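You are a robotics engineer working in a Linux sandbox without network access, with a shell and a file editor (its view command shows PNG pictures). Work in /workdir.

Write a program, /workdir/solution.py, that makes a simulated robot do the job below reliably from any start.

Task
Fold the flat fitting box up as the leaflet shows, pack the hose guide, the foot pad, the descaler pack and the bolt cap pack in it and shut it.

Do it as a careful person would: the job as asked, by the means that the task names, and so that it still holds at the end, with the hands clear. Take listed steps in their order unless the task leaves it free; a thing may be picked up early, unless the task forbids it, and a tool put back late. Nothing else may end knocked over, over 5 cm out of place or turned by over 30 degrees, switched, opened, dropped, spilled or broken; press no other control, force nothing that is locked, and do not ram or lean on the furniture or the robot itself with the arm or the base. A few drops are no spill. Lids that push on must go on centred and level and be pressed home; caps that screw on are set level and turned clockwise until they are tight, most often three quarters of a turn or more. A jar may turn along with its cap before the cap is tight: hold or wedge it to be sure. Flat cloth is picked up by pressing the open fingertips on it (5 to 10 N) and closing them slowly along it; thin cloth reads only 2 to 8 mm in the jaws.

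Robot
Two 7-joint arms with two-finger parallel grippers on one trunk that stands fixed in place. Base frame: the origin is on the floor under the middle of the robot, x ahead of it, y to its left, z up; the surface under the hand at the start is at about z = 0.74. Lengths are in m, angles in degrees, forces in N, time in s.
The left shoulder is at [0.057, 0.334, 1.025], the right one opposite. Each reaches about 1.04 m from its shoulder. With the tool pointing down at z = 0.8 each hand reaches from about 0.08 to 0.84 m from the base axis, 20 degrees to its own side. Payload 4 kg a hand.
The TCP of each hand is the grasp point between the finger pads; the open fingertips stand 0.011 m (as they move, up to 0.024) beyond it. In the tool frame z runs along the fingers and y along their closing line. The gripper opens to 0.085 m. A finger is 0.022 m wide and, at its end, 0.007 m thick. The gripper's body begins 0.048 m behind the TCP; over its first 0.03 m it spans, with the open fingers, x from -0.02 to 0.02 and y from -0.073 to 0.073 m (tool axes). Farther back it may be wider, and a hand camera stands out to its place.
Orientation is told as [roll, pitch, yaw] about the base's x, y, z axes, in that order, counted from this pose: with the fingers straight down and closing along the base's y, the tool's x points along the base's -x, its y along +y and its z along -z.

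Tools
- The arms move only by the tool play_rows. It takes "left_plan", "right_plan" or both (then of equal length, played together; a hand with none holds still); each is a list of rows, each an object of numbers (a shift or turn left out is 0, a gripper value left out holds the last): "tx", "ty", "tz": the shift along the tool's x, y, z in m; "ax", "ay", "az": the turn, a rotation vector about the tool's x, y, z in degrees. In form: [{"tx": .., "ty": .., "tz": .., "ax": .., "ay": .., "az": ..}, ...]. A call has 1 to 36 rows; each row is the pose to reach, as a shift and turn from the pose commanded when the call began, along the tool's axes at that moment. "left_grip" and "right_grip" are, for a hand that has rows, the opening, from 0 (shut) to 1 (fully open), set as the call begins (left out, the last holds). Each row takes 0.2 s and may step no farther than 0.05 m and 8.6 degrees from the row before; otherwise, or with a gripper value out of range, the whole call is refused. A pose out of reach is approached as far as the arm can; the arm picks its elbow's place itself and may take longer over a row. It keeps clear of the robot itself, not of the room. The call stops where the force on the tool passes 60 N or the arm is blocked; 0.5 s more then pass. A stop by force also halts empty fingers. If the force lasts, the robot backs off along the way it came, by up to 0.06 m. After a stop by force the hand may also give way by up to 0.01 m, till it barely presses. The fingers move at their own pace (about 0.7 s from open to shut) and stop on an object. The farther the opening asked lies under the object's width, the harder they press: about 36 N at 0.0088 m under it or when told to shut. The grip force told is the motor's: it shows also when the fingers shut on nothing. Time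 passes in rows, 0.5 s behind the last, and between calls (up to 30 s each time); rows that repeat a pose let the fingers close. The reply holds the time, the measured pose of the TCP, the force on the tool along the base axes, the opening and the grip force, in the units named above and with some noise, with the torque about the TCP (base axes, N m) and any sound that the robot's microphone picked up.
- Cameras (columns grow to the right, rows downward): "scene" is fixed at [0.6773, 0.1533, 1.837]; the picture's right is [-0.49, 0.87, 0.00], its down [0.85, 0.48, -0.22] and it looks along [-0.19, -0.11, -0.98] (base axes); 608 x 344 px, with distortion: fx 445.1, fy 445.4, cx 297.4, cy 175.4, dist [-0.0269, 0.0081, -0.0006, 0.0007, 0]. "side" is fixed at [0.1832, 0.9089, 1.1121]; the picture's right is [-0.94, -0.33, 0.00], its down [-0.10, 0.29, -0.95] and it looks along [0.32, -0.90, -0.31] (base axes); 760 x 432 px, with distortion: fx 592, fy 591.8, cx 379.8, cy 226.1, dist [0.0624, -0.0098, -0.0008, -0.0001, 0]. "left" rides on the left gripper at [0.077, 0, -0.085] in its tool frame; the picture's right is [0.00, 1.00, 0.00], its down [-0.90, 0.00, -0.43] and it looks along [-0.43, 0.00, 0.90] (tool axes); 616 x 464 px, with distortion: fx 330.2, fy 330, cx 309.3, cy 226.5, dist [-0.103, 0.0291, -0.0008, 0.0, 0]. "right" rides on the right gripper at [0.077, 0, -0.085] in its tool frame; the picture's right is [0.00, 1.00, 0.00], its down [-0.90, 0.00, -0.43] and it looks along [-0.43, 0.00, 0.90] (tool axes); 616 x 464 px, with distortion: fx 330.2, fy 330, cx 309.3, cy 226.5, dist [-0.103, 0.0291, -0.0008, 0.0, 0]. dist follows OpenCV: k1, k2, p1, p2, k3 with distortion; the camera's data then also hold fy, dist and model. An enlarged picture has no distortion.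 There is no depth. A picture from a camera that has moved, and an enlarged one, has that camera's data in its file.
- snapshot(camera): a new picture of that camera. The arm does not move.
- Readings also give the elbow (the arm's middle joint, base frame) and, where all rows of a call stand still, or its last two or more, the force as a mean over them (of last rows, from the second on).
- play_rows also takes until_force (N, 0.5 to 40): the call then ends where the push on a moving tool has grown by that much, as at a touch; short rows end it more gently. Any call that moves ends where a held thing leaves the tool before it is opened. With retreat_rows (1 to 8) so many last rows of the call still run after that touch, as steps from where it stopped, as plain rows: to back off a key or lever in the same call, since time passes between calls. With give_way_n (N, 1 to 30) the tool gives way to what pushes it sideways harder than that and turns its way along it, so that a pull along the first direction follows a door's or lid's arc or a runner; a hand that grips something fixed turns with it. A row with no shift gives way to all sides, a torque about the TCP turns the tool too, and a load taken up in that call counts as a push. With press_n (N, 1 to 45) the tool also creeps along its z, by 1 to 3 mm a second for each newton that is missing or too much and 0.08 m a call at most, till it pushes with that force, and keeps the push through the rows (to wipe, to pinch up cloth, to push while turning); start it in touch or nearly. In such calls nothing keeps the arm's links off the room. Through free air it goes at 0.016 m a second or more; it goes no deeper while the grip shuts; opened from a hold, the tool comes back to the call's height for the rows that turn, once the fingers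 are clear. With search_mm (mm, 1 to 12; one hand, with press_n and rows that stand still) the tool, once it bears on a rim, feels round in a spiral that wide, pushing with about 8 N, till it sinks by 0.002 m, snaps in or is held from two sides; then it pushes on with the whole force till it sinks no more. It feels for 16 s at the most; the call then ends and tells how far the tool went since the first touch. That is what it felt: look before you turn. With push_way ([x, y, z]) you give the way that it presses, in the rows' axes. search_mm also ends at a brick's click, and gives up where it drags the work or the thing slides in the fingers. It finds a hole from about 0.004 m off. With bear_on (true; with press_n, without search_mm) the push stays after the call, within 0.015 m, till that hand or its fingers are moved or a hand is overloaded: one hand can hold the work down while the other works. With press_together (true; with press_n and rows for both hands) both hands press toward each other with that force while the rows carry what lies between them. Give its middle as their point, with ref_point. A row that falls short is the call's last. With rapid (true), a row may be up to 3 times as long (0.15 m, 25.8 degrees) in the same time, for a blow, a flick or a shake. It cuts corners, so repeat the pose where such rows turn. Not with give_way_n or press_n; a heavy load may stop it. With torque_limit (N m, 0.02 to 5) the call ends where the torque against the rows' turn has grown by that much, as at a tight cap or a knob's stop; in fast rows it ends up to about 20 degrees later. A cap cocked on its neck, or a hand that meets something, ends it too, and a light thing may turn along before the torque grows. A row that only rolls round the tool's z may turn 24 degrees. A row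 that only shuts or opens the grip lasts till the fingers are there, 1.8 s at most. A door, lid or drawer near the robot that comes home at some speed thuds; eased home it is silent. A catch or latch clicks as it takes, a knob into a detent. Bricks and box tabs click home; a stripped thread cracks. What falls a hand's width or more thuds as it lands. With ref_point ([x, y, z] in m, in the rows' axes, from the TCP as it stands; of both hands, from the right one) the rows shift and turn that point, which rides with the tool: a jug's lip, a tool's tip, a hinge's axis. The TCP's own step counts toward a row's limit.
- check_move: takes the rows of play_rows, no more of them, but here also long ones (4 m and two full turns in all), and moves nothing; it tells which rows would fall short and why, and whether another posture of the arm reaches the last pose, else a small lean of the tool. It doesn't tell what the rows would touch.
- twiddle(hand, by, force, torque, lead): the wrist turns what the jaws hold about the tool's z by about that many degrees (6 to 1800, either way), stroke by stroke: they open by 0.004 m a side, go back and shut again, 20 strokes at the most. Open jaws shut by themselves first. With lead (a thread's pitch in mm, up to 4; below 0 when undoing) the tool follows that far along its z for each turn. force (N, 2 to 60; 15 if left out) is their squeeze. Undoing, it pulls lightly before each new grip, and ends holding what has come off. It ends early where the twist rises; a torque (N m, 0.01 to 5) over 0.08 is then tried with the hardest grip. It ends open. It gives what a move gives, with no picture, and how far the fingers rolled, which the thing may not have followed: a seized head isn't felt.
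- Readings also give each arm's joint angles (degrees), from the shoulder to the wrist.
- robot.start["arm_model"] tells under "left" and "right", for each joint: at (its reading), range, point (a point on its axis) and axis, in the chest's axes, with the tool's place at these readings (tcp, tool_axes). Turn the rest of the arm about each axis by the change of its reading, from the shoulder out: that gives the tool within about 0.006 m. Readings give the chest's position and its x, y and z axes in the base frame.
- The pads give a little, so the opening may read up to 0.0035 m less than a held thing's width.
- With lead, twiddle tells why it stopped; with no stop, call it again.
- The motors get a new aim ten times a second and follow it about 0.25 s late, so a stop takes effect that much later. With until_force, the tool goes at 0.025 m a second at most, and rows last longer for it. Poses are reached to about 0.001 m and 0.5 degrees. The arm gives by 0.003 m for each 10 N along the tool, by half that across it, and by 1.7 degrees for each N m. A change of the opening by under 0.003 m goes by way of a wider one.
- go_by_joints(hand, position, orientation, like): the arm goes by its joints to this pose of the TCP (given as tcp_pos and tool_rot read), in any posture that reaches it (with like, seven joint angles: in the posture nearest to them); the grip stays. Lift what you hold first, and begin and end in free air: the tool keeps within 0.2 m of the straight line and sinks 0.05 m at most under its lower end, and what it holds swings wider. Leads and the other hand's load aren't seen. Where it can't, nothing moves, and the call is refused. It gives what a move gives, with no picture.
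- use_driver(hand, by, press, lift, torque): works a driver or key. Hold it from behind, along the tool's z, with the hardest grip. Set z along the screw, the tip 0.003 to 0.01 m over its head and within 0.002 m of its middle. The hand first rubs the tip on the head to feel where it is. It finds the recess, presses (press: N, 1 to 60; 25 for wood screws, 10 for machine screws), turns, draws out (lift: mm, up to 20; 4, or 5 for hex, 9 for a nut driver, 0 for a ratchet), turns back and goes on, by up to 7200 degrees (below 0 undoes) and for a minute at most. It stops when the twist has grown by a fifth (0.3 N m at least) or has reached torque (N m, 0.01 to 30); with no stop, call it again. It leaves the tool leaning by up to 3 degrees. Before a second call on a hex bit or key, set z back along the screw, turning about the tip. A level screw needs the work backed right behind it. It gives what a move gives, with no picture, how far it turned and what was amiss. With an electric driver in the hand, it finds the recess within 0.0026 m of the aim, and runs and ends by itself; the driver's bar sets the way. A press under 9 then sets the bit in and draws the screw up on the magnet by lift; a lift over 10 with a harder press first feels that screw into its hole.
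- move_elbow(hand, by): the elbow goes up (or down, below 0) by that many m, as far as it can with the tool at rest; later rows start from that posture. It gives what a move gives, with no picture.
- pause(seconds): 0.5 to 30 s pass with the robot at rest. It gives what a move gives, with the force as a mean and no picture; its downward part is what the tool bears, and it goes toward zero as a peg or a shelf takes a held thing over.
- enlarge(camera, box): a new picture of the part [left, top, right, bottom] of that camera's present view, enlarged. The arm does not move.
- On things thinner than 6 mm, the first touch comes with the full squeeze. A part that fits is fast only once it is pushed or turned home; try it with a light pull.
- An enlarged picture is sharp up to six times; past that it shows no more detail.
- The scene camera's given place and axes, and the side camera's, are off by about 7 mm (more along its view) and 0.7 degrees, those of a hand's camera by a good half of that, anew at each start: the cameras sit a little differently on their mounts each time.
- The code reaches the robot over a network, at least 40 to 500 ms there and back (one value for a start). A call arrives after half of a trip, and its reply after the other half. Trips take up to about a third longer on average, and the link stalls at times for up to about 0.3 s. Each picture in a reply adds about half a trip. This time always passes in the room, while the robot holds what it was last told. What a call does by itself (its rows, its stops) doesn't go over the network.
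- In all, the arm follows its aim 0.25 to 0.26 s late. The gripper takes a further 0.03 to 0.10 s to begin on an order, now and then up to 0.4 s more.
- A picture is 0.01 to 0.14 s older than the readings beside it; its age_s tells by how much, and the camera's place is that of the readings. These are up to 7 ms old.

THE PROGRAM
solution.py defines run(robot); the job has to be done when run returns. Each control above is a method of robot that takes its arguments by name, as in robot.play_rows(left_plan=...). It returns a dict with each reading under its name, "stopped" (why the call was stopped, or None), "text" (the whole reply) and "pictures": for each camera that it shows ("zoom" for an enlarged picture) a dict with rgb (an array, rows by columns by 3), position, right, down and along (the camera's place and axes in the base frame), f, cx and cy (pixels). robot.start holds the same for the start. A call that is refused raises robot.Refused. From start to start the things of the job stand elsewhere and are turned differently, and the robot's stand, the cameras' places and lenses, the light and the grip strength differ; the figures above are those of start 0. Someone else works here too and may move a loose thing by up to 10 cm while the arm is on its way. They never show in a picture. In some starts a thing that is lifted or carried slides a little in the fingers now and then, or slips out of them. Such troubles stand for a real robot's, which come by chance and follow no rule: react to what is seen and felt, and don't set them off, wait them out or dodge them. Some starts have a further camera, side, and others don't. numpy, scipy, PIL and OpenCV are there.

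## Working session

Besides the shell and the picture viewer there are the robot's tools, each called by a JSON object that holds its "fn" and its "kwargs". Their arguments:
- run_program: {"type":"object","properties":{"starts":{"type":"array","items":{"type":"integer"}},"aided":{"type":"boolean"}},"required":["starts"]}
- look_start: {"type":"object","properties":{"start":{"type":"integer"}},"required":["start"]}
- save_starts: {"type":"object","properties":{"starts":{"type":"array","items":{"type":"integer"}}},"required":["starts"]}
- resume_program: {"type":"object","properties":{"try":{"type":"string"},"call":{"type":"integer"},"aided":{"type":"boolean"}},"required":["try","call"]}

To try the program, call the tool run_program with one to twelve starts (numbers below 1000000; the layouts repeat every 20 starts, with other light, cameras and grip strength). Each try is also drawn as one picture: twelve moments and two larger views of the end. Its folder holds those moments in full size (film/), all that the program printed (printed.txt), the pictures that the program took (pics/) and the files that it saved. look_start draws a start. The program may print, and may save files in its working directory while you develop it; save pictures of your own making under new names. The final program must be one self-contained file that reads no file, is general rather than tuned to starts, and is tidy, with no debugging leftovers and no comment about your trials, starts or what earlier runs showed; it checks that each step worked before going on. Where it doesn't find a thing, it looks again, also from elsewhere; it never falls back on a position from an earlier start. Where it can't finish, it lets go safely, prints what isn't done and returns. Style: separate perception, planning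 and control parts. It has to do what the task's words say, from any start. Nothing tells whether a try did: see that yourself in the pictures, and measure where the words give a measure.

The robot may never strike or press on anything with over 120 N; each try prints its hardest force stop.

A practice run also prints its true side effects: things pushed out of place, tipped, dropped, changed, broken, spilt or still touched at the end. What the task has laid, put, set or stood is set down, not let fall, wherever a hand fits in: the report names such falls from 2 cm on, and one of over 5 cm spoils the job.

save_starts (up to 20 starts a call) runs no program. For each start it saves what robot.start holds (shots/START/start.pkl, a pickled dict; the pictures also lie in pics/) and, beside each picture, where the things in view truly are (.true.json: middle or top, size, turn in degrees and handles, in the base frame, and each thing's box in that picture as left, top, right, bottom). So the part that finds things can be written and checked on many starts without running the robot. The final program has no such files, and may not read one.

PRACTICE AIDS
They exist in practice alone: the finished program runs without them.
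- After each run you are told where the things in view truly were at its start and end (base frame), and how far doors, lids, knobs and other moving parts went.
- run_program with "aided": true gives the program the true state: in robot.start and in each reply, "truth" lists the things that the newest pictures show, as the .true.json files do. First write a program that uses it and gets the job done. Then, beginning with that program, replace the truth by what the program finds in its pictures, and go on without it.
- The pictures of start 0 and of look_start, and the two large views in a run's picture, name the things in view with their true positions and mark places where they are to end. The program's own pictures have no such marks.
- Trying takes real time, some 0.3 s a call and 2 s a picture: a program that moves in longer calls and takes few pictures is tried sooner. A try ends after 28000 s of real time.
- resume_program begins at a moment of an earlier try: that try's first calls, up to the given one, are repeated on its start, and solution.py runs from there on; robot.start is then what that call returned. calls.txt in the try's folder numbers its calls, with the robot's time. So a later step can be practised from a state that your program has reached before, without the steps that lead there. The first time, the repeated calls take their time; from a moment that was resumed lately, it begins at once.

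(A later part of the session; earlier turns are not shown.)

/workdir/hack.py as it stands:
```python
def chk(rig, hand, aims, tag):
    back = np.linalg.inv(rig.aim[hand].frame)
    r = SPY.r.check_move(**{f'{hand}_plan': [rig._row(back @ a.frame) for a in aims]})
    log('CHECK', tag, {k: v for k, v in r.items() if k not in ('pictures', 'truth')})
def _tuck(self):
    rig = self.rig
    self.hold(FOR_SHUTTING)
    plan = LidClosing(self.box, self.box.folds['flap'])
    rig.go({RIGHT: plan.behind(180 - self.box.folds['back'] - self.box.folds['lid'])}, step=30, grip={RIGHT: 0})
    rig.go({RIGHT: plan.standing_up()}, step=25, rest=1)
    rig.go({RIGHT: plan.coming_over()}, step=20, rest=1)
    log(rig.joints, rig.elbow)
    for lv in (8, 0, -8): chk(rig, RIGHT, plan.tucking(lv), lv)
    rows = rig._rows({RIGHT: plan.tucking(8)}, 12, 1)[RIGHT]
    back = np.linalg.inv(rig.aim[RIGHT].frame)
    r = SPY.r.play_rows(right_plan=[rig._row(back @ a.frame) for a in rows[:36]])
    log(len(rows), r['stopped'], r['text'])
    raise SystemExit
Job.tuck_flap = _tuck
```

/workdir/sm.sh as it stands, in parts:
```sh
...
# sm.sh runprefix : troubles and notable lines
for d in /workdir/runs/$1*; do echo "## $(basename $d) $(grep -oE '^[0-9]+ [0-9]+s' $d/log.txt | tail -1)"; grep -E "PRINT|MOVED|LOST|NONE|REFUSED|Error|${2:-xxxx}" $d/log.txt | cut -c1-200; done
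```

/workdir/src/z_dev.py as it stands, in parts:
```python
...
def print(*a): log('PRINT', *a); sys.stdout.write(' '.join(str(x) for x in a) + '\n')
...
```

```bash
cd /workdir; tail -n +8 runs/055*/log.txt | cut -c1-900
```

```text
413 687s _tuck:9 | r [-39.6 -266.3 33.1] F[0.5 0.1 0.6] w0 SHORT 6 1
414 692s _tuck:10 | r [-40.2 -72.6 112.4] F[-0.3 -2.7 -0.2] w0
415 695s _tuck:11 | r [-42.1 21.4 161.4] F[0. -0.2 0.2] w0 SHORT 8 0
{'left': array([-16.2,  45.6,  10.2, 101. , -49. ,  65.4,  60.1]), 'right': array([ 80.2,  47.8,  16.4,  64. ,  18.5,  60.1, 101.1])} {'left': array([ 348.2,  422.1, 1319.6]), 'right': array([ 119.3,  -23.1, 1305. ])}
CHECK 8 {'stopped': None, 'text': 'right hand would fall short: row 4, 5, 6, 7, 8, 9 (row 4: the arm would meet the other arm; short by 0.013 m and 4.0 degrees; another posture of the arm reaches the last pose)', 'right hand would fall short': 'row 4, 5, 6, 7, 8, 9 (row 4: the arm would meet the other arm; short by 0.013 m and 4.0 degrees; another posture of the arm reaches the last pose)'}
CHECK 0 {'stopped': None, 'text': 'every row is in reach', 'every row is in reach': ''}
CHECK -8 {'stopped': None, 'text': 'every row is in reach', 'every row is in reach': ''}
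16 None t: 696.9
left_tcp_pos: [0.4962, 0.3116, 0.8245]
left_tool_rot: [40.6, 0.7, 178.8]
left_wrist_force: [-0.6, -0.9, 29.6]
left_still pressing with: 30
left_ft_torque: [-0.37, 0.15, -0.02]
left_gripper_width: 0.0
left_finger_force: 35.9
left_joint angles: [-16.2, 45.6, 10.2, 101.0, -49.0, 65.4, 60.1]
left_elbow: [0.3482, 0.4221, 1.3196]
right_tcp_pos: [0.403, 0.2871, 0.9208]
right_tool_rot: [-0.5, -30.4, -0.6]
right_wrist_force: [0.1, 1.8, 1.8]
right_ft_torque: [0.0, -0.01, 0.0]
right_gripper_width: 0.0001
right_finger_force: 35.0
right_joint angles: [79.5, 55.3, 17.3, 49.9, 15.9, 67.1, 103.5]
right_elbow: [0.1288, 0.0111, 1.265]
right hand out of reach, approached as far as the arm can: row 6 (row 6: the arm would meet the other arm; short by 0.006 m and 1.0 degrees)
right joints allow a turn about the tool's z of: [30.0, -80.0]
chest position: [-0.0006, -0.0004, 1.0248]
chest axes: [[1.0, 0.0, 0.0005], [0.0, 1.0, 0.0003], [-0.0005, -0.0003, 1.0]]
```

```bash
cd /workdir; rm -f hack.py resume.txt; grep -E "SHORT (1[3-9]|[2-9][0-9]|[0-9]{3})|SHORT [0-9]+ ([4-9]|[0-9]{2})" runs/04[59]*/log.txt runs/050*/log.txt | cut -c6-190; grep -c LIMIT runs/04[59]*/log.txt runs/050*/log.txt | tr '\n' ' '; cat src/a_geometry.py | sed -n 1,90p
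```

```text
045_start102/log.txt:325 538s hold:1184 | l [40.7 96.3 132.7] F[0.4 0.1 0.4] w0 SHORT 24 16 | r [-40. 32. 189.8] F[-0.2 -0.3 -0.3] w45 SHORT 424 62 LIMIT [43.3 69.7 0.7 1.6 -1. 108.7 43
045_start105/log.txt:325 590s carry_in:1466 | r [-147.2 -277.6 39.8] F[0.5 -0.6 -0.3] w30 SHORT 272 75
045_start108/log.txt:350 622s carry_in:1466 | r [124.5 -422.4 42.6] F[0.5 -0.3 -0.8] w30 SHORT 424 66
045_start108/log.txt:384 679s carry_in:1466 | r [-151. -64.3 61.1] F[-0.3 0. -0.1] w26 SHORT 150 75
049_start100/log.txt:317 539s carry_in:1496 | r [-128.2 -27.3 79.8] F[1.1 -0.1 1.2] w26 SHORT 108 63
050_start109/log.txt:270 471s carry_in:1508 | l [27.4 155.4 41.9] F[-0.5 -1.8 1.5] w50 SHORT 126 3
050_start109/log.txt:343 569s carry_in:1508 | r [-79.3 -395. 43.4] F[0. 0. -0.4] w30 SHORT 361 0
050_start110/log.txt:281 488s carry_in:1508 | l [29.5 3. 80.5] F[-1.2 -0.5 0.1] w35 SHORT 37 0
050_start110/log.txt:363 620s tuck_flap:1445 | r [-33.1 88.3 92.4] F[0.2 0.4 0.1] w0 SHORT 57 8
050_start113/log.txt:43 81s crease:1285 | l [151.6 35.5 12.5] F[0.3 0.5 -0.5] w0 SHORT 93 0
050_start113/log.txt:300 583s carry_in:1508 | l [29.9 47.7 79.6] F[-1.2 -1.1 0.8] w35 SHORT 82 1
050_start123/log.txt:43 71s crease:1285 | l [152.1 35.4 21.7] F[0.5 0.6 0.5] w0 SHORT 92 0
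runs/045_start102/log.txt:1 runs/045_start105/log.txt:0 runs/045_start108/log.txt:0 runs/045_start119/log.txt:1 runs/049_start100/log.txt:0 runs/049_start101/log.txt:0 runs/049_start103/log.txt:0 runs/049_start104/log.txt:1 runs/049_start106/log.txt:3 runs/049_start107/log.txt:0 runs/050_start109/log.txt:0 runs/050_start110/log.txt:0 runs/050_start111/log.txt:0 runs/050_start112/log.txt:0 runs/050_start113/log.txt:2 runs/050_start123/log.txt:1 """Folds the flat fitting box, packs four parts into it and shuts it.

Lengths are in mm, angles in degrees, forces in N. The box frame has its origin under the
middle of the box's floor; u points away from the robot, v toward the front wall, z up.

Parts of this file: geometry, the things of the job, perception, planning, control, the job.
"""
import re
from collections import namedtuple
from functools import partial

import cv2
import numpy as np
from scipy.spatial.transform import Rotation

# ======================================================================== geometry

LEFT, RIGHT = 'left', 'right'
HANDS = (LEFT, RIGHT)
X, Y, Z = np.eye(3)
TOOL_DOWN = np.diag([-1.0, 1.0, -1.0])
OPEN = 85.0
WRIST_TO_TCP = 310.0


class Trouble(Exception):
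    """A step did not have the effect that it should have."""


def vec(*values):
    return np.array(values, float)


def sin(angle):
    return np.sin(np.radians(angle))


def cos(angle):
    return np.cos(np.radians(angle))


def bearing(y, x):
    return np.degrees(np.arctan2(y, x))


def length(vector, **options):
    return np.linalg.norm(vector, **options)


def wrapped(angle, lowest=-180.0, period=360.0):
    return (angle - lowest) % period + lowest


def turn(rotation_vector):
    return cv2.Rodrigues(np.radians(np.asarray(rotation_vector, float)))[0]


def frame(rotation, origin):
    matrix = np.eye(4)
    matrix[:3, :3], matrix[:3, 3] = rotation, origin
    return matrix


def turn_about(point, rotation_vector):
    rotation = turn(rotation_vector)
    return frame(rotation, point - rotation @ point)


def carry(matrix, points):
    return np.asarray(points, float) @ matrix[:3, :3].T + matrix[:3, 3]


def gap(a, b):
    """Distance and angle between two frames."""
    cosine = (np.trace(a[:3, :3].T @ b[:3, :3]) - 1) / 2
    return length(a[:3, 3] - b[:3, 3]), np.degrees(np.arccos(np.clip(cosine, -1, 1)))


def rim_of(outline, spacing):
    """Points spread along a flat outline, and the outward direction at each."""
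    corners = np.c_[outline, np.zeros(len(outline))]
    sides = np.roll(corners, -1, axis=0) - corners
    sense = np.sign(np.cross(corners, sides)[:, 2].sum())
    ends = np.cumsum(length(sides, axis=1))
    ways = np.arange(spacing / 2, ends[-1], spacing)
    on = np.searchsorted(ends, ways)
    along = sides[on] / length(sides[on], axis=1, keepdims=True)
    return corners[on] + sides[on] - along * (ends[on] - ways)[:, None], sense * np.cross(along, Z)
```

```bash
cd /workdir; for r in runs/04[59]* runs/050*; do echo "== $(basename $r)"; awk '/=== step 7 /,/=== step 8 /' $r/log.txt | grep -E "press_tabs_home|heard|roll_front.* w(3[0-9]|2[0-9]|1[0-9]|[0-9])$|LOOK.*roll_front" | sed -E 's/^[0-9]+ [0-9]+s //; s/press_tabs_home:[0-9]+ \|/P/; s/roll_front:[0-9]+ \|/R/; s/ +>> heard://; s/LOOK.*tilt//' | python3 -c "
import sys,re
o=[]
for l in sys.stdin:
    m=re.match(r'([PR]) ([lr]) \[(\S+) (\S+) (\S+?) ?\] F\[(\S+) (\S+) (\S+?) ?\] w(\d+)',l.strip())
    if not m: o.append('<'+l.strip()+'>'); continue
    k,h,u,v,z,fu,fv,fz,w=m.groups(); fz=float(fz)
    if h=='l' and float(z)<100: o.append(f'l{float(v):.0f}/{float(z):.0f}:{fz:.0f}')
    elif h=='r' and fz>5: o.append(f'r{float(v):.0f}/{float(z):.1f}:{fz:.0f}')
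print(' '.join(o)[:420])"; done
```

```text
== 045_start102
l220/68:0 l190/13:0 l94/94:1 l71/27:3 l71/24:4 l74/24:5 l77/24:4 l78/23:22 r77/61.1:14 r78/60.8:24 r78/58.1:32 <click, click> r79/56.5:45 l78/19:1 l78/19:0 <0 front=90>
== 045_start105
l223/67:0 l189/7:1 l94/97:-0 l75/28:-0 l77/26:-0 l77/25:-0 l78/25:0 l223/69:-0 l189/14:0 l98/96:1 l72/28:3 l72/25:3 l74/25:4 l77/25:4 l78/23:21 r76/60.2:15 r77/60.4:25 r78/60.1:34 <click, click> r76/56.5:43 l78/21:0 l79/22:-0 <0 front=90 ridge=81 inner=98>
== 045_start108
l222/64:0 l188/9:0 l95/97:-0 l75/28:0 l76/25:0 l78/24:-0 l78/24:-0 l220/77:0 l187/22:-1 l96/98:1 l69/37:13 l71/29:2 l72/28:2 l74/28:4 l76/28:4 l78/27:21 r74/60.1:15 r74/60.0:25 r75/59.9:35 r76/59.7:45 r70/55.6:15 r69/48.2:25 r70/47.8:35 <click, click> r70/45.9:43 l78/23:1 l78/23:-0 <0 front=90 ridge=84 inner=95>
== 045_start119
l223/66:0 l189/12:0 l93/97:0 l75/28:-0 l76/25:0 l77/24:0 l78/24:-0 l221/71:-0 l188/16:0 l96/97:0 l75/29:2 l76/26:2 l77/25:2 l78/25:0 l132/70:0 l104/73:0 l76/28:2 l77/25:2 l77/24:1 l76/24:0 l132/69:-1 l104/71:0 l76/28:1 l77/25:2 l77/23:2 l76/24:0
== 049_start100
l88/41:6 l68/35:11 l70/34:18 l75/26:12 l78/25:1 l78/21:22 r77/60.8:16 r77/58.1:21 <click, click> r78/57.5:35 r78/56.3:45 l78/17:3 l79/17:0 <0 front=90>
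== 049_start101
l87/43:5 l68/34:11 l71/28:9 l74/25:6 l78/24:-1 l78/24:22 r77/61.0:15 r79/60.7:25 <click, click> r78/57.9:33 r79/57.4:44 l78/21:1 l79/21:-0 <0 front=90 ridge=85 inner=95>
== 049_start103
l68/34:11 l69/32:18 l70/30:16 l78/27:9 l79/26:21 r79/60.9:15 r80/60.2:25 <click, click> r81/58.7:36 r81/57.9:45 l78/22:1 l78/22:-0 <0 front=90>
== 049_start104
l86/38:3 l68/28:4 l70/24:7 l75/21:4 l78/20:-4 l78/11:16 r76/60.1:15 r77/60.0:24 r77/58.9:34 <click, click> r78/57.7:45 l78/3:0 l78/3:0 <0 front=90 ridge=81 inner=98>
== 049_start106
l88/44:11 l69/39:22 l70/37:32 l76/27:29 l77/38:-1 l78/36:22 l79/35:22 r76/60.0:15 r77/59.7:25 <click, click> r77/57.7:34 r79/57.1:43 l77/33:0 l77/33:-0 <0 front=90 ridge=85 inner=94>
== 049_start107
l87/41:5 l68/31:4 l68/32:1 l68/28:3 l69/31:0 l71/27:6 l74/26:5 l77/25:-1 l79/23:21 r77/60.5:14 r77/58.6:25 <click, click> r78/57.9:35 r79/56.8:46 l78/20:-0 l78/20:0 <0 front=90>
== 050_start109
l69/36:16 l70/34:24 l71/33:23 l79/28:11 l79/27:22 r79/60.9:15 r81/60.0:24 r86/57.4:33 r87/57.3:45 r74/57.5:15 r75/57.1:24 r76/56.7:36 <click, click> r76/54.4:44 l78/29:-0 l78/29:-0 <0 front=90 ridge=85 inner=94>
== 050_start110
l69/35:12 l70/33:23 l71/31:20 l78/26:8 l79/24:21 r76/60.0:14 r77/58.4:24 <click, click> r78/57.9:34 r80/56.6:44 l78/22:0 l78/23:0 <0 front=90>
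== 050_start111
l88/41:7 l69/37:18 l72/34:32 l76/25:11 l78/23:3 l78/23:23 r77/60.0:15 r78/59.8:24 r79/59.7:36 r80/59.5:45 r79/59.9:15 r80/59.4:25 r81/59.1:35 r82/58.7:44 r77/59.6:16 r78/59.5:25 r79/59.2:35 r80/59.0:45 l80/22:1 <0 front=52 ridge=39 inner=72> l88/38:1 l70/28:2 l74/22:1 l76/20:2 l78/20:0 l78/20:23 r78/60.2:15 r79/60.1:25 r80/60.0:36 r81/59.1:45 r71/49.0:9 r73/48.4:25 r74/48.5:36 r76/48.3:44 r78/59.2:14 r79/58.7:25 r80/
== 050_start112
l86/40:3 l69/29:3 l71/22:7 l72/25:-1 l72/23:5 l76/23:4 l79/22:-1 l79/19:20 r76/60.0:14 <click, click> r76/58.0:24 r77/57.6:35 r78/56.6:45 l75/5:4 l75/3:0 <0 front=90>
== 050_start113
l87/40:3 l69/30:3 l71/26:7 l75/24:6 l79/23:-3 l79/23:21 r75/60.0:15 r75/59.9:25 r76/60.0:34 r77/58.7:46 <click, click> l78/21:0 l78/21:-0 <0 front=90 ridge=80 inner=99>
== 050_start123
l87/40:5 l70/33:7 l72/28:11 l76/26:9 l79/26:2 l79/25:20 r73/59.0:15 r74/56.9:24 <click, click> r74/56.1:36 r75/54.6:44 l75/21:1 l75/22:-0 <0 front=90>
```

```bash
cd /workdir; ls; wc -l src/*; cat mka.sh mkf.sh; cat src/e_control.py
```

```text
__pycache__
dev
geo.py
last.sh
lay.py
lg.sh
lg2.sh
lg3.sh
lk.py
mk.sh
mka.sh
mkf.sh
mont.py
ortho_items.py
pics
runs
shots
sm.sh
solution.py
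src
start0
  126 src/a_geometry.py
  115 src/b_things.py
   45 src/c_aided.py
  400 src/c_perception.py
  302 src/d_planning.py
  155 src/e_control.py
  450 src/f_job.py
  106 src/z_dev.py
 1699 total
#!/bin/bash
cd /workdir/src; cat a_geometry.py b_things.py c_perception.py d_planning.py e_control.py f_job.py z_dev.py > ../solution.py; python3 -m py_compile ../solution.py
#!/bin/bash
cd /workdir/src; cat a_geometry.py b_things.py c_perception.py d_planning.py e_control.py f_job.py > ../solution.py; python3 -m py_compile ../solution.py

# ======================================================================== control

GIVE = 0.62     # mm that an arm gives for each newton at the fingertips


class Rig:
    """Moves the arms along lists of aims and keeps track of their readings."""

    def __init__(self, robot):
        self.robot = robot
        self.tool, self.force, self.opening, self.joints, self.elbow = {}, {}, {}, {}, {}
        self.heard = ''
        self.read(robot.start)
        self.aim = {hand: Aim.of(self.tool[hand], 0, tip()) for hand in HANDS}
        self._left_over = {}
        chest = frame(np.array(robot.start['chest axes']).T, 1000 * np.array(robot.start['chest position']))
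        self.shoulder = {hand: carry(chest, 1000 * np.array(robot.start['arm_model'][hand]['point'][1]))
                         for hand in HANDS}

    def read(self, reply, use_mean=True):
        for hand in HANDS:
            rotation = Rotation.from_euler('xyz', reply[f'{hand}_tool_rot'], degrees=True).as_matrix()
            self.tool[hand] = frame(rotation @ TOOL_DOWN, 1000 * np.array(reply[f'{hand}_tcp_pos']))
            mean = reply.get(f'{hand}_mean force') if use_mean else None
            self.force[hand] = np.array(reply[f'{hand}_wrist_force'] if mean is None else mean)
            self.opening[hand] = 1000 * reply[f'{hand}_gripper_width']
            self.joints[hand] = np.array(reply[f'{hand}_joint angles'])
            self.elbow[hand] = 1000 * np.array(reply[f'{hand}_elbow'])
        self.heard += ' '.join(re.findall(r'heard:.*', reply['text']))
        return reply

    def where(self, hand, point=None):
        """The measured place of a point of the tool; by default, of the one last aimed with."""
        return carry(self.tool[hand], self.aim[hand].point if point is None else point)

    def here(self, hand):
        return Aim.of(self.tool[hand], self.aim[hand].yaw, self.aim[hand].point)

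    def _unloaded(self, hand):
        """Where the tool would be without the load on it, which is where it is told to be."""
        load = self.force[hand]
        return self.here(hand).plus(-GIVE * load * (length(load) > 2))

    def pause(self, seconds):
        self.read(self.robot.pause(seconds=seconds))

    def take_posture(self, hand, aim, joints):
        orientation = Rotation.from_matrix(aim.axes @ TOOL_DOWN).as_euler('xyz', degrees=True)
        try:
            self.read(self.robot.go_by_joints(hand=hand, position=list(aim.frame[:3, 3] / 1000),
                                              orientation=list(orientation), like=list(joints)))
        except self.robot.Refused:
            return False
        self.aim[hand] = Aim.of(self.tool[hand], aim.yaw, tip())
        return True

    def move(self, paths, step=45, grip=None, rest=0, way=None, **options):
        """Takes each hand along its aims. Tells why it stopped early, or None."""
        rows = self._rows(paths, step, rest)
        grip = grip or {}
        while any(rows.values()):
            played, stopped = self._play({h: r[:36] for h, r in rows.items()}, grip, way, options)
            if stopped:
                return stopped
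            rows, grip = {hand: aims[played:] for hand, aims in rows.items()}, {}
        if rest and not options:
            for hand in paths:
                self._true_up(hand)
        return None

    def go(self, paths, laden=False, **options):
        """Like move, where nothing should stop the hands. Only a laden hand has anything to lose."""
        stopped = self.move(paths, **options)
        options.pop('grip', None)
        for _ in range(6):
            if stopped and 'left the tool' in stopped and not laden:
                stopped = self.move({hand: self._left_over[hand] for hand in paths}, **options)
        if stopped:
            raise Trouble(f'a move was stopped: {stopped}')

    def press(self, hand, way, force, rows=8, shift=0, **options):
        """Pushes along a direction of the room until the hand bears with that force."""
        self.move({hand: [self.aim[hand].plus(shift)] * rows}, way=way, press_n=force, **options)

    def relax(self, hand, rise=0):
        """Ends a push: takes the load off the hand where it is, and lifts it."""
        aim = self.aim[hand]
        self.aim[hand] = aim.plus(Z * (self._unloaded(hand).place - aim.place)[2])
        self.go({hand: self.here(hand).plus(Z * rise)}, step=20, rest=2)

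    def _true_up(self, hand):
        """At rest in free air the readings tell where the arm is told to be."""
        distance, angle = gap(self.aim[hand].frame, self.tool[hand])
        if length(self.force[hand]) < 1.5 and angle > 1.0:
            self.aim[hand] = self.here(hand)
        elif length(self.force[hand]) < 1.5 and distance > 1.5:
            self.aim[hand] = self.aim[hand].plus(self.where(hand) - self.aim[hand].place)

    def _rows(self, paths, step, rest):
        paths = {hand: path if isinstance(path, list) else [path] for hand, path in paths.items()}
        legs = max(map(len, paths.values()))
        paths = {hand: [self.aim[hand]] + path + path[-1:] * (legs - len(path)) for hand, path in paths.items()}
        rows = {hand: [] for hand in paths}
        for leg in range(legs):
            count = 1 + int(max(abs(path[leg].yaw - path[leg + 1].yaw) for path in paths.values()) / 90)
            while True:
                cut = {hand: [path[leg].toward(path[leg + 1], k / count) for k in range(count + 1)]
                       for hand, path in paths.items()}
                excess = max(max(np.divide(gap(a.frame, b.frame), (step, 8.3)))
                             for aims in cut.values() for a, b in zip(aims, aims[1:]))
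                if excess <= 1.001:
                    break
                count = max(count + 1, int(count * excess))
            for hand in rows:
                rows[hand] += cut[hand][1:]
        return {hand: aims + aims[-1:] * rest for hand, aims in rows.items()}

    def _play(self, rows, grip, way, options):
        call = dict(options)
        for hand, aims in rows.items():
            back = np.linalg.inv(self.aim[hand].frame)
            call[f'{hand}_plan'] = [self._row(back @ aim.frame) for aim in aims]
            if hand in grip:
                call[f'{hand}_grip'] = float(np.clip(grip[hand] / OPEN, 0, 1))
            if way is not None:
                call['push_way'] = [float(value) for value in back[:3, :3] @ way]
        stopped = self.read(self.robot.play_rows(**call), use_mean=way is None)['stopped']
        played = len(aims)
        named = re.search(r'row (\d+)', stopped or '')
        if named:
            played = min(played, int(named.group(1)))
        self._left_over = {hand: aims[played - 1:] for hand, aims in rows.items()}
        for hand, aims in rows.items():
            before, self.aim[hand] = ([self.aim[hand]] + aims)[played - 1:played + 1]
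            self._follow_up(hand, before, stopped, way)
        return played, stopped

    def _follow_up(self, hand, before, stopped, way):
        """Works out the pose that the arm is now told to hold, since the next rows count from it."""
        aim, unloaded = self.aim[hand], self._unloaded(hand)
        if stopped and "on the row's line" in stopped:
            line = aim.frame[:3, 3] - before.frame[:3, 3]
            gone = unloaded.frame[:3, 3] - before.frame[:3, 3]
            self.aim[hand] = before.toward(aim, gone @ line / (line @ line) if line @ line > 1e-3 else 1)
        elif way is not None and not stopped:
            self.aim[hand] = aim.plus(way * ((unloaded.frame - aim.frame)[:3, 3] @ way))
        elif stopped or gap(aim.frame, unloaded.frame)[0] > 12:
            self.aim[hand] = unloaded

    @staticmethod
    def _row(step):
        rotation = Rotation.from_matrix(step[:3, :3]).as_rotvec(degrees=True)
        return dict(zip(('tx', 'ty', 'tz', 'ax', 'ay', 'az'), map(float, [*step[:3, 3] / 1000, *rotation])))
```

```bash
cd /workdir; cat src/f_job.py
```

```text
# ======================================================================== the job

# Where a hand bears down to keep the box in place, and where the other one waits meanwhile.
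Hold = namedtuple('Hold', 'hand place yaw lean force waiting')

FOR_FAR_SIDE = Hold(RIGHT, (0, -45, CARD), 0, 35, 42, ((90, 50, TRAVEL), 90))
FOR_NEAR_SIDE = Hold(LEFT, (0, 45, CARD), 180, 35, 42, ((-90, -50, TRAVEL), -90))
FOR_FRONT = Hold(RIGHT, (0, -35, CARD), 0, 30, 40, ((60, 130, TRAVEL), 15, Y * 15))
FOR_LID_EDGES = Hold(LEFT, (0, -170, CARD), 180, 35, 42, ((60, -290, TRAVEL), -90))
FOR_RAISING = Hold(LEFT, (50, 73.5, 56), 180, 40, 30, ((0, -350, TRAVEL), -180, -Y * 40))
FOR_SHUTTING = Hold(LEFT, (50, 73.5, 56), 180, 40, 30, ((-35, -380, 190), -35, -Y * 30))

# Places and yaws of the left and the right hand for looking at the whole table.
SURVEY = ((((-20, 90, 280), 15), ((-20, -270, 280), -15)),
          (((0, 130, 260), 180), ((0, -270, 240), -180)),
          (((0, 215, 270), 90), ((0, -360, 270), -90)),
          (((0, 110, 240), 90), ((0, -270, 240), -90)))

LOCKED = dict.fromkeys(('front', 'ridge', 'inner', 'far side', 'near side', 'far front ear', 'near front ear'), 90)
UNROLLED = {'front': 50, 'ridge': 8, 'inner': 80}
SPRUNG = 18     # a panel that stands up this far lets the shut fingers in behind it
RAISED = 36     # the front wall stays up this far once it has stood upright
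LID_UP = 17     # from this angle of the back wall on, the shut fingers get in under the lid
TRIES = 5


def require(condition, trouble):
    if not condition:
        raise Trouble(trouble)


def springs_back_to(crease):
    return 0.62 * crease - 4


class Job:
    """The steps of the job. Each ends by checking its effect, and can be begun again after any trouble."""

    def __init__(self, robot):
        self.robot, self.rig = robot, Rig(robot)
        self.reach, self.eyes = Reach(self.rig.shoulder), Eyes(robot, self.rig)
        self.box, self.spots = None, {}
        self.held, self.gripping, self.retries = None, None, 0

    def steps(self):
        """Each step's name, what does it, and the panels that it moves."""
        steps = [('find the blank', self.survey, ())]
        for su, hold in ((FAR, FOR_FAR_SIDE), (NEAR, FOR_NEAR_SIDE)):
            panels = [f'{END[su]} {panel}' for panel in ('side', 'front ear', 'back ear')]
            steps.append((f'fold the {panels[0]}', partial(self.fold_side, su, hold), panels))
        for su, sv, which in ((NEAR, -1, 'back'), (FAR, -1, 'back'), (FAR, 1, 'front'), (NEAR, 1, 'front')):
            panels = [f'{END[su]} side', f'{END[su]} {which} ear']
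            steps.append((f'fold the {panels[1]}', partial(self.fold_ear, su, sv, *panels), panels))
        steps.append(('roll the front wall', self.roll_front, ('front', 'inner')))
        for name in ('far wing', 'near wing', 'flap'):
            steps.append((f'fold the {name}', partial(self.fold_lid_edge, name), (name,)))
        steps.append(('raise the lid', self.raise_lid, ('back', 'lid', 'flap')))
        steps += [(f'pack the {name}', partial(self.pack, name), ()) for name in PARTS]
        return steps + [('shut the lid', self.shut_lid, ('back', 'lid', 'flap'))]

    def attempt(self, what, step, panels):
        """Does a step; after trouble, lets go, looks afresh and begins it again. Tells whether it got done."""
        for self.retries in range(TRIES):
            try:
                if self.retries and self.box:
                    self.look_afresh(panels)
                step()
                return True
            except (Trouble, self.robot.Refused) as trouble:
                print(f'Trouble in "{what}": {trouble}')
                self.withdraw()
        return False

    # ------------------------------------------------------------------ looking

    def look(self, expected=None):
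        """Brings the box up to date; `expected` gives the panels that have moved, with their likely angles."""
        expected = expected or {}
        box = self.box.folded(expected)
        self.box = self.eyes.track(box, self.eyes.views_of(box), list(expected))

    def travel(self, aims, **options):
        """Takes hands to aims in the free air."""
        self.rig.go({hand: way_over(self.rig.aim[hand], aim, self.box) for hand, aim in aims.items()}, **options)

    def view_from(self, poses):
        self.travel({hand: self.box.aim(*pose) for hand, pose in zip(HANDS, poses)}, rest=2)
        return self.eyes.snapshots(*HANDS, SCENE)

    def look_round(self):
        return [view for poses in SURVEY for view in self.view_from(poses)]

    def look_afresh(self, panels):
        self.box = self.eyes.track(self.box, self.view_from(SURVEY[-1]), panels)

    def survey(self):
        rig, eyes = self.rig, self.eyes
        self.box = None if self.retries else eyes.find_blank(eyes.first_views)
        for hand in HANDS:
            aside = OWN_SIDE[hand] * 260 + (0.5 * self.box.centre[1] if self.box else 0)
            rig.take_posture(hand, Aim((400, aside, 1050), OWN_SIDE[hand] * 45), (0, 15, -10, 90, 5, 75, 110))
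        self.box = self.box or eyes.find_blank(eyes.snapshots(*HANDS, SCENE))
        require(self.box, 'the blank is not to be seen')
        views = self.look_round()
        self.box = eyes.calibrate(self.box, views, height_doubt=10)
        self.box = eyes.calibrate(self.feel_height(), views, height_doubt=0.01)
        self.spots = eyes.find_parts(PARTS, views, self.box)

    def feel_height(self):
        """The box at the height that a touch on its lid tells."""
        rig, box = self.rig, self.box
        rig.go({RIGHT: [box.aim((0, -190, height), -90) for height in (TRAVEL, 25)]}, grip={RIGHT: 0}, rest=1)
        require(rig.move({RIGHT: box.aim((0, -190, -20), -90)}, until_force=3), 'the blank is not to be felt')
        rig.pause(0.5)
        height = rig.where(RIGHT)[2] - CARD
        rig.go({RIGHT: box.aim((0, -190, TRAVEL), -90)}, rest=1)
        return Box((*box.centre[:2], height), box.yaw)

    # ------------------------------------------------------------------ holding and letting go

    def hold(self, hold):
        """Bears down on the box with the shut fingers of one hand, while the other one gets ready."""
        if self.held is hold:
            return
        self.let_go()
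        rig, hand, other = self.rig, hold.hand, HANDS[hold.hand == LEFT]

        def over(height):
            return self.box.aim(vec(*hold.place) + Z * height, hold.yaw, Y * OWN_SIDE[hand] * hold.lean)

        for _ in range(3):
            above = over(TRAVEL - hold.place[2])
            self.travel({hand: above, other: self.box.aim(*hold.waiting)}, grip={hand: 0}, rest=2)
            self.look()
            if gap(above.frame, over(TRAVEL - hold.place[2]).frame)[0] < 15:
                break
        rig.go({hand: [over(50), over(10)]}, step=30, rest=1)
        self.held = hold
        rig.press(hand, -Z, hold.force, bear_on=True)
        rig.press(hand, -Z, hold.force, rows=5, shift=0.6 * rig.force[hand] * (1, 1, 0), bear_on=True)
        self.look()
        miss = self.box.local(rig.where(hand)) - hold.place
        require(length(miss[:2]) < 15 and abs(miss[2]) < 8 and rig.force[hand][2] > hold.force / 2,
                'the hand does not bear on the box')

    def let_go(self):
        if self.held:
            hand, self.held = self.held.hand, None
            self.rise(hand)

    def rise(self, hand):
        rig = self.rig
        rig.relax(hand, 18)
        rig.go({hand: rig.aim[hand].plus(Z * max(0, TRAVEL - self.box.local(rig.aim[hand].place)[2]))})

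    def withdraw(self):
        """Sets down what a hand still grips, and draws both hands back along their fingers."""
        rig = self.rig
        try:
            if self.gripping:
                hand, opening = self.gripping
                rig.move({hand: rig.aim[hand].plus(-Z * self.box.local(rig.where(hand))[2])}, until_force=3)
                rig.move({hand: rig.aim[hand]}, grip={hand: opening}, rest=4)
            for hand in HANDS if self.box else ():
                height = self.box.local(rig.where(hand))[2]
                if height < TRAVEL + 40:
                    rig.relax(hand)
                    back = rig.aim[hand].plus(-rig.aim[hand].axes[:, 2] * np.clip(TRAVEL - height, 50, 100))
                    rig.move({hand: [back, back.plus(Z * 40)]}, step=20, rest=2)
        except (Trouble, self.robot.Refused) as trouble:
            print(f'Trouble in letting go: {trouble}')
        self.held = self.gripping = None

    # ------------------------------------------------------------------ sides, wings and flap

    def lift_edge(self, hand, name, along, yaw, top=62):
        """Presses an open finger against a flat panel's edge and takes the edge up."""
        rig, plan = self.rig, EdgeFold(self.box, name, along, yaw)
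        rig.go({hand: plan.open_at(6, 75)}, grip={hand: OPEN}, rest=2)
        rig.go({hand: plan.open_at(6, 4)}, step=25, rest=1)
        rig.press(hand, -Z, 3, rows=7)
        if self.box.local(rig.where(hand))[2] > CARD / 2:
            rig.go({hand: plan.making_room()}, step=15, rest=1)
            rig.press(hand, -Z, 3, rows=7)
        rig.press(hand, self.box.axes @ -plan.out, 13, rows=12)
        rig.go({hand: plan.lifting(rig.aim[hand], top)}, rest=2)
        rig.go({hand: plan.letting_go()}, step=15, rest=2)
        self.look({name: springs_back_to(top)})
        require(self.box.folds[name] > SPRUNG, f'the edge of the {name} did not come up')

    def crease(self, hand, name, along, yaw, goal):
        """Takes a sprung panel over to the angle `goal` with the shut fingers, and keeps it there a while."""
        rig, plan = self.rig, EdgeFold(self.box, name, along, yaw)
        start = self.box.folds[name] - 9
        sideways = np.abs(np.cross(plan.out, Z)) * (OWN_SIDE[hand] if plan.out[0] else -1)
        options = [(out, sideways * aside) for out, aside in ((8, 0), (4, 0), (4, 10), (0, 10), (0, 20), (-4, 22))]
        leans = self.reach.choose(hand, options, lambda option: plan.hooking(start, option))
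        above, *behind = plan.hooking(start, leans)
        rig.go({hand: above}, grip={hand: 0}, rest=3)
        angle = min(135, goal)
        rig.go({hand: behind + [plan.shut_at(a, leans) for a in np.linspace(start, angle, 14)[1:]]}, step=25, rest=1)
        for _ in range(8):
            short = goal - plan.angle_at(rig.where(hand), leans)
            if short < 1.5 or length(rig.force[hand]) > 28:
                break
            angle += min(12, 1.4 * short)
            rig.go({hand: plan.shut_at(angle, leans)}, rest=1)
        rig.pause(4)
        rig.go({hand: [plan.shut_at(a, leans) for a in (140, 120, 100, 85) if a < goal]
                + [plan.shut_at(75, leans).plus(Z * 45)]})
        rig.go({hand: self.box.aim(plan.hinge - plan.out * 25 + Z * TRAVEL, yaw)}, rest=2)

    def fold_edge(self, hand, name, along, yaw, goal, least, pushed_along=()):
        """Folds a panel until it stays at the angle `least` or more."""
        if self.box.folds[name] >= least:
            return
        if self.box.folds[name] <= SPRUNG:
            self.lift_edge(hand, name, along, yaw)
        else:
            goal += 3 * self.retries
        self.crease(hand, name, along, yaw, goal)
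        self.look({name: springs_back_to(goal), **dict(pushed_along)})
        require(self.box.folds[name] >= least, f'the {name} springs back too far')

    def fold_side(self, su, hold):
        self.hold(hold)
        ears = {f'{END[su]} {which} ear': -42 for which in ('front', 'back')}
        self.fold_edge(LEFT if su == FAR else RIGHT, f'{END[su]} side', su * 35, su * 90, 159, 86, ears)

    def fold_lid_edge(self, name):
        self.hold(FOR_LID_EDGES)
        if name == 'flap':
            self.rig.go({RIGHT: self.box.aim((0, -320, TRAVEL), -180)})
            self.fold_edge(RIGHT, name, 0, -180, 100, 50)
        else:
            self.rig.go({RIGHT: self.box.aim((60 * PANELS[name].out[0], -280, TRAVEL), -90)})
            self.fold_edge(RIGHT, name, -245, -90, 153, 84)

    # ------------------------------------------------------------------ ears

    def fold_ear(self, su, sv, side, name):
        hand, hold, goal, least = (LEFT, FOR_FRONT, 150, 79) if sv > 0 else (RIGHT, FOR_NEAR_SIDE, 163, 86)
        if self.box.folds[name] >= least:
            return
        self.hold(hold)
        rig, start, goal = self.rig, self.box.folds[name] - 14, goal + 3 * self.retries

        def sweep(lean):
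            return ear_sweep(self.box, su, sv, self.box.folds[side], 15 * sv, lean)

        behind = sweep(self.reach.choose(hand, (15, 20, 25, 30), lambda lean: [sweep(lean)(start)]))
        rig.go({hand: [behind(start, TRAVEL - 10), behind(start, 65)]}, grip={hand: 0}, rest=2)
        rig.go({hand: [behind(a) for a in np.linspace(start, goal, 20)]}, step=25, rest=2)
        rig.pause(3)
        rig.go({hand: [behind(goal - 25), behind(goal - 50), behind(goal - 65, 10), behind(goal - 70, 60),
                       behind(goal - 70, 100)]}, rest=2)
        self.look({side: 89, name: 89})
        require(self.box.folds[name] >= least, f'the {name} springs back too far')

    # ------------------------------------------------------------------ the front wall

    def raise_front(self):
        rig = self.rig
        if self.box.folds['inner'] <= SPRUNG:
            rig.go({LEFT: EdgeFold(self.box, 'inner', 0, FrontRoll.YAW).open_at(6, TRAVEL)})
            self.lift_edge(LEFT, 'inner', 0, FrontRoll.YAW, 68)
        above, *way = FrontRoll(self.box).raising()
        rig.go({LEFT: above}, grip={LEFT: 0}, rest=3)
        rig.go({LEFT: way}, step=20, rest=1)
        rig.pause(2)
        rig.go({LEFT: [way[-1].plus(self.box.axes @ vec(0, 55, -5)), way[-1].plus(self.box.axes @ vec(0, 80, 50))]},
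               step=25, rest=2)
        self.look({'front': 52, 'inner': self.box.folds['inner']})
        require(self.box.folds['front'] >= RAISED, 'the front wall did not come up')

    def roll_front(self):
        self.hold(FOR_FRONT)
        if self.box.folds['front'] < RAISED:
            self.raise_front()
        rig, plan = self.rig, FrontRoll(self.box)
        above, *way = plan.rolling()
        rig.go({LEFT: above}, grip={LEFT: plan.OPENING}, rest=2)
        rig.go({LEFT: way}, step=25, rest=2)
        self.box = self.box.folded(UNROLLED)
        self.gripping = (LEFT, OPEN)
        for aim, grip in plan.pinching():
            rig.go({LEFT: aim}, grip={LEFT: grip}, rest=3 if grip else 5)
        require(6 < rig.opening[LEFT] < 24, 'the rolled wall is not between the fingers')
        clicked = self.press_tabs_home()
        rig.relax(LEFT)
        rig.go({LEFT: rig.aim[LEFT]}, grip={LEFT: 30 if clicked else OPEN}, rest=4)
        self.gripping = None
        rig.go({LEFT: rig.aim[LEFT].plus(Z * 105), RIGHT: self.box.aim((-80, -120, TRAVEL), -30)}, rest=2)
        self.box = self.box.folded(LOCKED)
        self.look({'front': 90})
        if self.box.folds['front'] < 80:
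            self.box = self.box.folded(UNROLLED)
            raise Trouble('the front wall sprang open')
        self.box = self.box.folded(LOCKED)

    def press_tabs_home(self):
        """While the left hand pinches the rolled wall, the right one presses on its top. Tells if the tabs clicked."""
        rig = self.rig
        rig.heard = ''
        rig.press(LEFT, -Z, 22, bear_on=True)
        self.let_go()
        for inward, lean in ((3, (-12, -20)), (5.5, (-6, -24)), (1, (-12, -12))):
            v = self.box.local(rig.where(LEFT))[1] - inward
            rig.go({RIGHT: [self.box.aim((-60, 20, 115), 0, (-12, -22))]
                    + [self.box.aim((-52, v, height), 0, lean) for height in (100, 70)]}, rest=2)
            for force in (15, 25, 35, 45):
                rig.press(RIGHT, -Z, force, rows=6)
            self.rise(RIGHT)
            if 'click' in rig.heard:
                return True
        return False

    # ------------------------------------------------------------------ the lid

    def raise_lid(self):
        rig = self.rig
        if self.box.folds['back'] > LID_UP:
            return
        self.hold(FOR_RAISING)
        plan = self.reach.choose(RIGHT, [LidRaising(self.box, u) for u in (0, -20, -40)], LidRaising.lifting)
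        above, *way = plan.reaching()
        rig.go({RIGHT: above}, grip={RIGHT: plan.OPENING}, rest=2)
        rig.go({RIGHT: way}, step=20, rest=1)
        self.gripping = (RIGHT, plan.OPENING)
        rig.go({RIGHT: rig.aim[RIGHT]}, grip={RIGHT: 0}, rest=4)
        rig.go({RIGHT: plan.lifting()}, laden=True, step=20, rest=1)
        rig.pause(4)
        rig.go({RIGHT: plan.lowering()}, laden=True, step=25, rest=1)
        rig.go({RIGHT: rig.aim[RIGHT]}, grip={RIGHT: 60}, rest=3)
        self.gripping = None
        rig.go({RIGHT: [rig.aim[RIGHT].plus(-rig.aim[RIGHT].axes[:, 2] * 60), self.box.aim((0, -380, 190), -180)]},
               step=30, rest=2)
        self.let_go()
        self.box = self.box.folded({'lid': 2})
        self.look({'back': 28, 'lid': 2, 'flap': plan.flap})
        require(self.box.folds['back'] > LID_UP, 'the lid fell back')

    def shut_lid(self):
        rig = self.rig
        if self.box.folds['back'] + self.box.folds['lid'] < 160:
            self.tuck_flap()
        plan = LidClosing(self.box, self.box.folds['flap'])
        rig.go({RIGHT: [plan.on_top(height) for height in (TRAVEL, 95, 76)]}, step=12, grip={RIGHT: 0}, rest=1)
        if self.held:
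            rig.go({LEFT: [rig.here(LEFT), rig.here(LEFT).plus(self.box.axes @ vec(0, 50, 70))]}, step=20, rest=2)
            self.held = None
        rig.go({RIGHT: plan.on_top(63 - self.retries)}, step=8, rest=4)
        rig.go({RIGHT: plan.on_top(TRAVEL)})
        rig.go({LEFT: self.box.aim((0, 190, 160), 180), RIGHT: self.box.aim((0, -190, 160), -180)}, rest=2)
        self.box = self.box.folded({'back': 89, 'flap': 88})
        self.look({'lid': 91})
        require(self.box.folds['lid'] > 86, 'the lid is not down')

    def tuck_flap(self):
        """Brings the lid over, and steers its flap in behind the front wall."""
        rig = self.rig
        self.hold(FOR_SHUTTING)
        plan = LidClosing(self.box, self.box.folds['flap'])
        rig.go({RIGHT: plan.behind(180 - self.box.folds['back'] - self.box.folds['lid'])}, step=30, grip={RIGHT: 0})
        rig.go({RIGHT: plan.standing_up()}, step=25, rest=1)
        rig.go({RIGHT: plan.coming_over()}, step=20, rest=1)
        rig.go({RIGHT: plan.tucking(self.reach.choose(RIGHT, (8, 4, 0, -4, -8), plan.tucking))}, step=12, rest=1)
        rig.go({RIGHT: rig.aim[RIGHT].plus(self.box.axes @ vec(0, 14, 4))}, step=20, rest=1)
        rig.go({RIGHT: [rig.aim[RIGHT].plus(Z * 50), plan.on_top(TRAVEL)]}, rest=2)
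        self.box = self.box.folded({'back': 88, 'flap': 92})
        self.look({'lid': 82})
        require(self.box.folds['lid'] > 72, 'the flap did not stay in')

    # ------------------------------------------------------------------ packing

    def grasp(self, name, hand):
        others = [placed(PARTS[other], spot) for other, spot in self.spots.items() if spot and other != name]
        return grasp_for(name, hand, self.spots[name], self.box, np.vstack([self.box.rim(5), *others]))

    def hover_over(self, name):
        """Brings a hand over a part and finds it from there. Gives the hand and its grasp."""
        if self.retries > 1:
            self.spots[name] = None
        for _ in range(4):
            if not self.spots[name]:
                self.spots.update(self.eyes.find_parts([name], self.look_round(), self.box))
            before = self.spots[name]
            require(before, f'the {name} is not to be seen')
            u, v, _ = self.box.local(before.centre)
            hand = LEFT if v > 81 or (v > -81 and u > -89 and PARTS[name].slot[0] > 0) else RIGHT
            other, grasp = HANDS[hand == LEFT], self.grasp(name, hand)
            if hand == LEFT and self.box.local(self.rig.aim[other].place)[1] > -200:
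                self.travel({other: self.box.aim((0, -380, 170), -90)})
            if hand == RIGHT and self.box.local(self.rig.aim[other].place)[1] < 200:
                self.travel({other: self.box.aim((0, 220, 170), 90)})
            self.travel({hand: grasp.aim.plus(Z * TRAVEL)}, grip={hand: grasp.opening}, rest=2)
            self.spots[name] = self.eyes.find_part(name, hand, before.centre, self.box, 110)
            if self.spots[name] and gap(self.grasp(name, hand).aim.frame, grasp.aim.frame)[0] < 20:
                return hand, self.grasp(name, hand)
        raise Trouble(f'the {name} does not stay put')

    def pack(self, name):
        rig, part = self.rig, PARTS[name]
        hand, grasp = self.hover_over(name)
        spot = self.spots[name]
        rig.go({hand: [grasp.aim.plus(Z * height) for height in (TRAVEL, 62)]}, grip={hand: grasp.opening})
        rig.go({hand: grasp.aim.plus(Z * 18)}, step=20, rest=1)
        rig.move({hand: grasp.aim}, until_force=8)
        require(rig.where(hand)[2] < grasp.aim.place[2] + 5, f'the fingers do not get down beside the {name}')
        self.gripping = (hand, grasp.opening)
        rig.go({hand: rig.aim[hand]}, grip={hand: part.width - 12}, rest=4)
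        require(abs(rig.opening[hand] - part.width) < 6, f'the fingers missed the {name}')
        try:
            self.carry_in(name, hand, spot, grasp.aim)
        finally:
            place = self.box.local(rig.where(hand))
            self.spots[name] = Spot(self.box.world((*place[:2], 0)), spot.yaw + rig.aim[hand].yaw - grasp.aim.yaw)
            if rig.opening[hand] < part.width - 6:
                self.gripping = None
        goal = rig.aim[hand]
        rig.go({hand: goal}, grip={hand: part.width + 7}, rest=3)
        self.gripping = None
        rig.go({hand: [goal.plus(Z * 25), goal.plus(Z * TRAVEL)]}, step=25, rest=2)
        self.spots[name] = spot = self.eyes.find_part(name, hand, goal.place, self.box, 40)
        require(spot and length(self.box.local(spot.centre)[:2] - part.slot) < 14, f'the {name} is not in its place')

    def carry_in(self, name, hand, spot, grip):
        """Takes a gripped part into the box and down until the floor bears it."""
        rig = self.rig
        rig.go({hand: grip.plus(Z * (CARRY_LOW - GRIP_HEIGHT))}, laden=True, step=20)
        way = way_to_box(hand, rig.aim[hand], setting_down(name, hand, spot, grip, self.box), self.box)
        rig.go({hand: way}, laden=True, step=28, rest=2)
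        self.look()
        goal = setting_down(name, hand, spot, grip, self.box)
        height = rig.aim[hand].place[2] - goal.place[2]
        rig.go({hand: [goal.plus(Z * min(60, height)), goal.plus(Z * 22)]}, laden=True, step=20, rest=1)
        rig.move({hand: goal.plus(-Z * 4)}, until_force=2.5)
        require(rig.opening[hand] > PARTS[name].width - 6, f'the {name} slipped out of the fingers')


def run(robot):
    job = Job(robot)
    steps = job.steps()
    while steps and job.attempt(*steps[0]):
        steps.pop(0)
    if steps:
        print('Not done: ' + '; '.join(what for what, _, _ in steps) + '.')
    else:
        print('The box is folded, packed and shut.')
```

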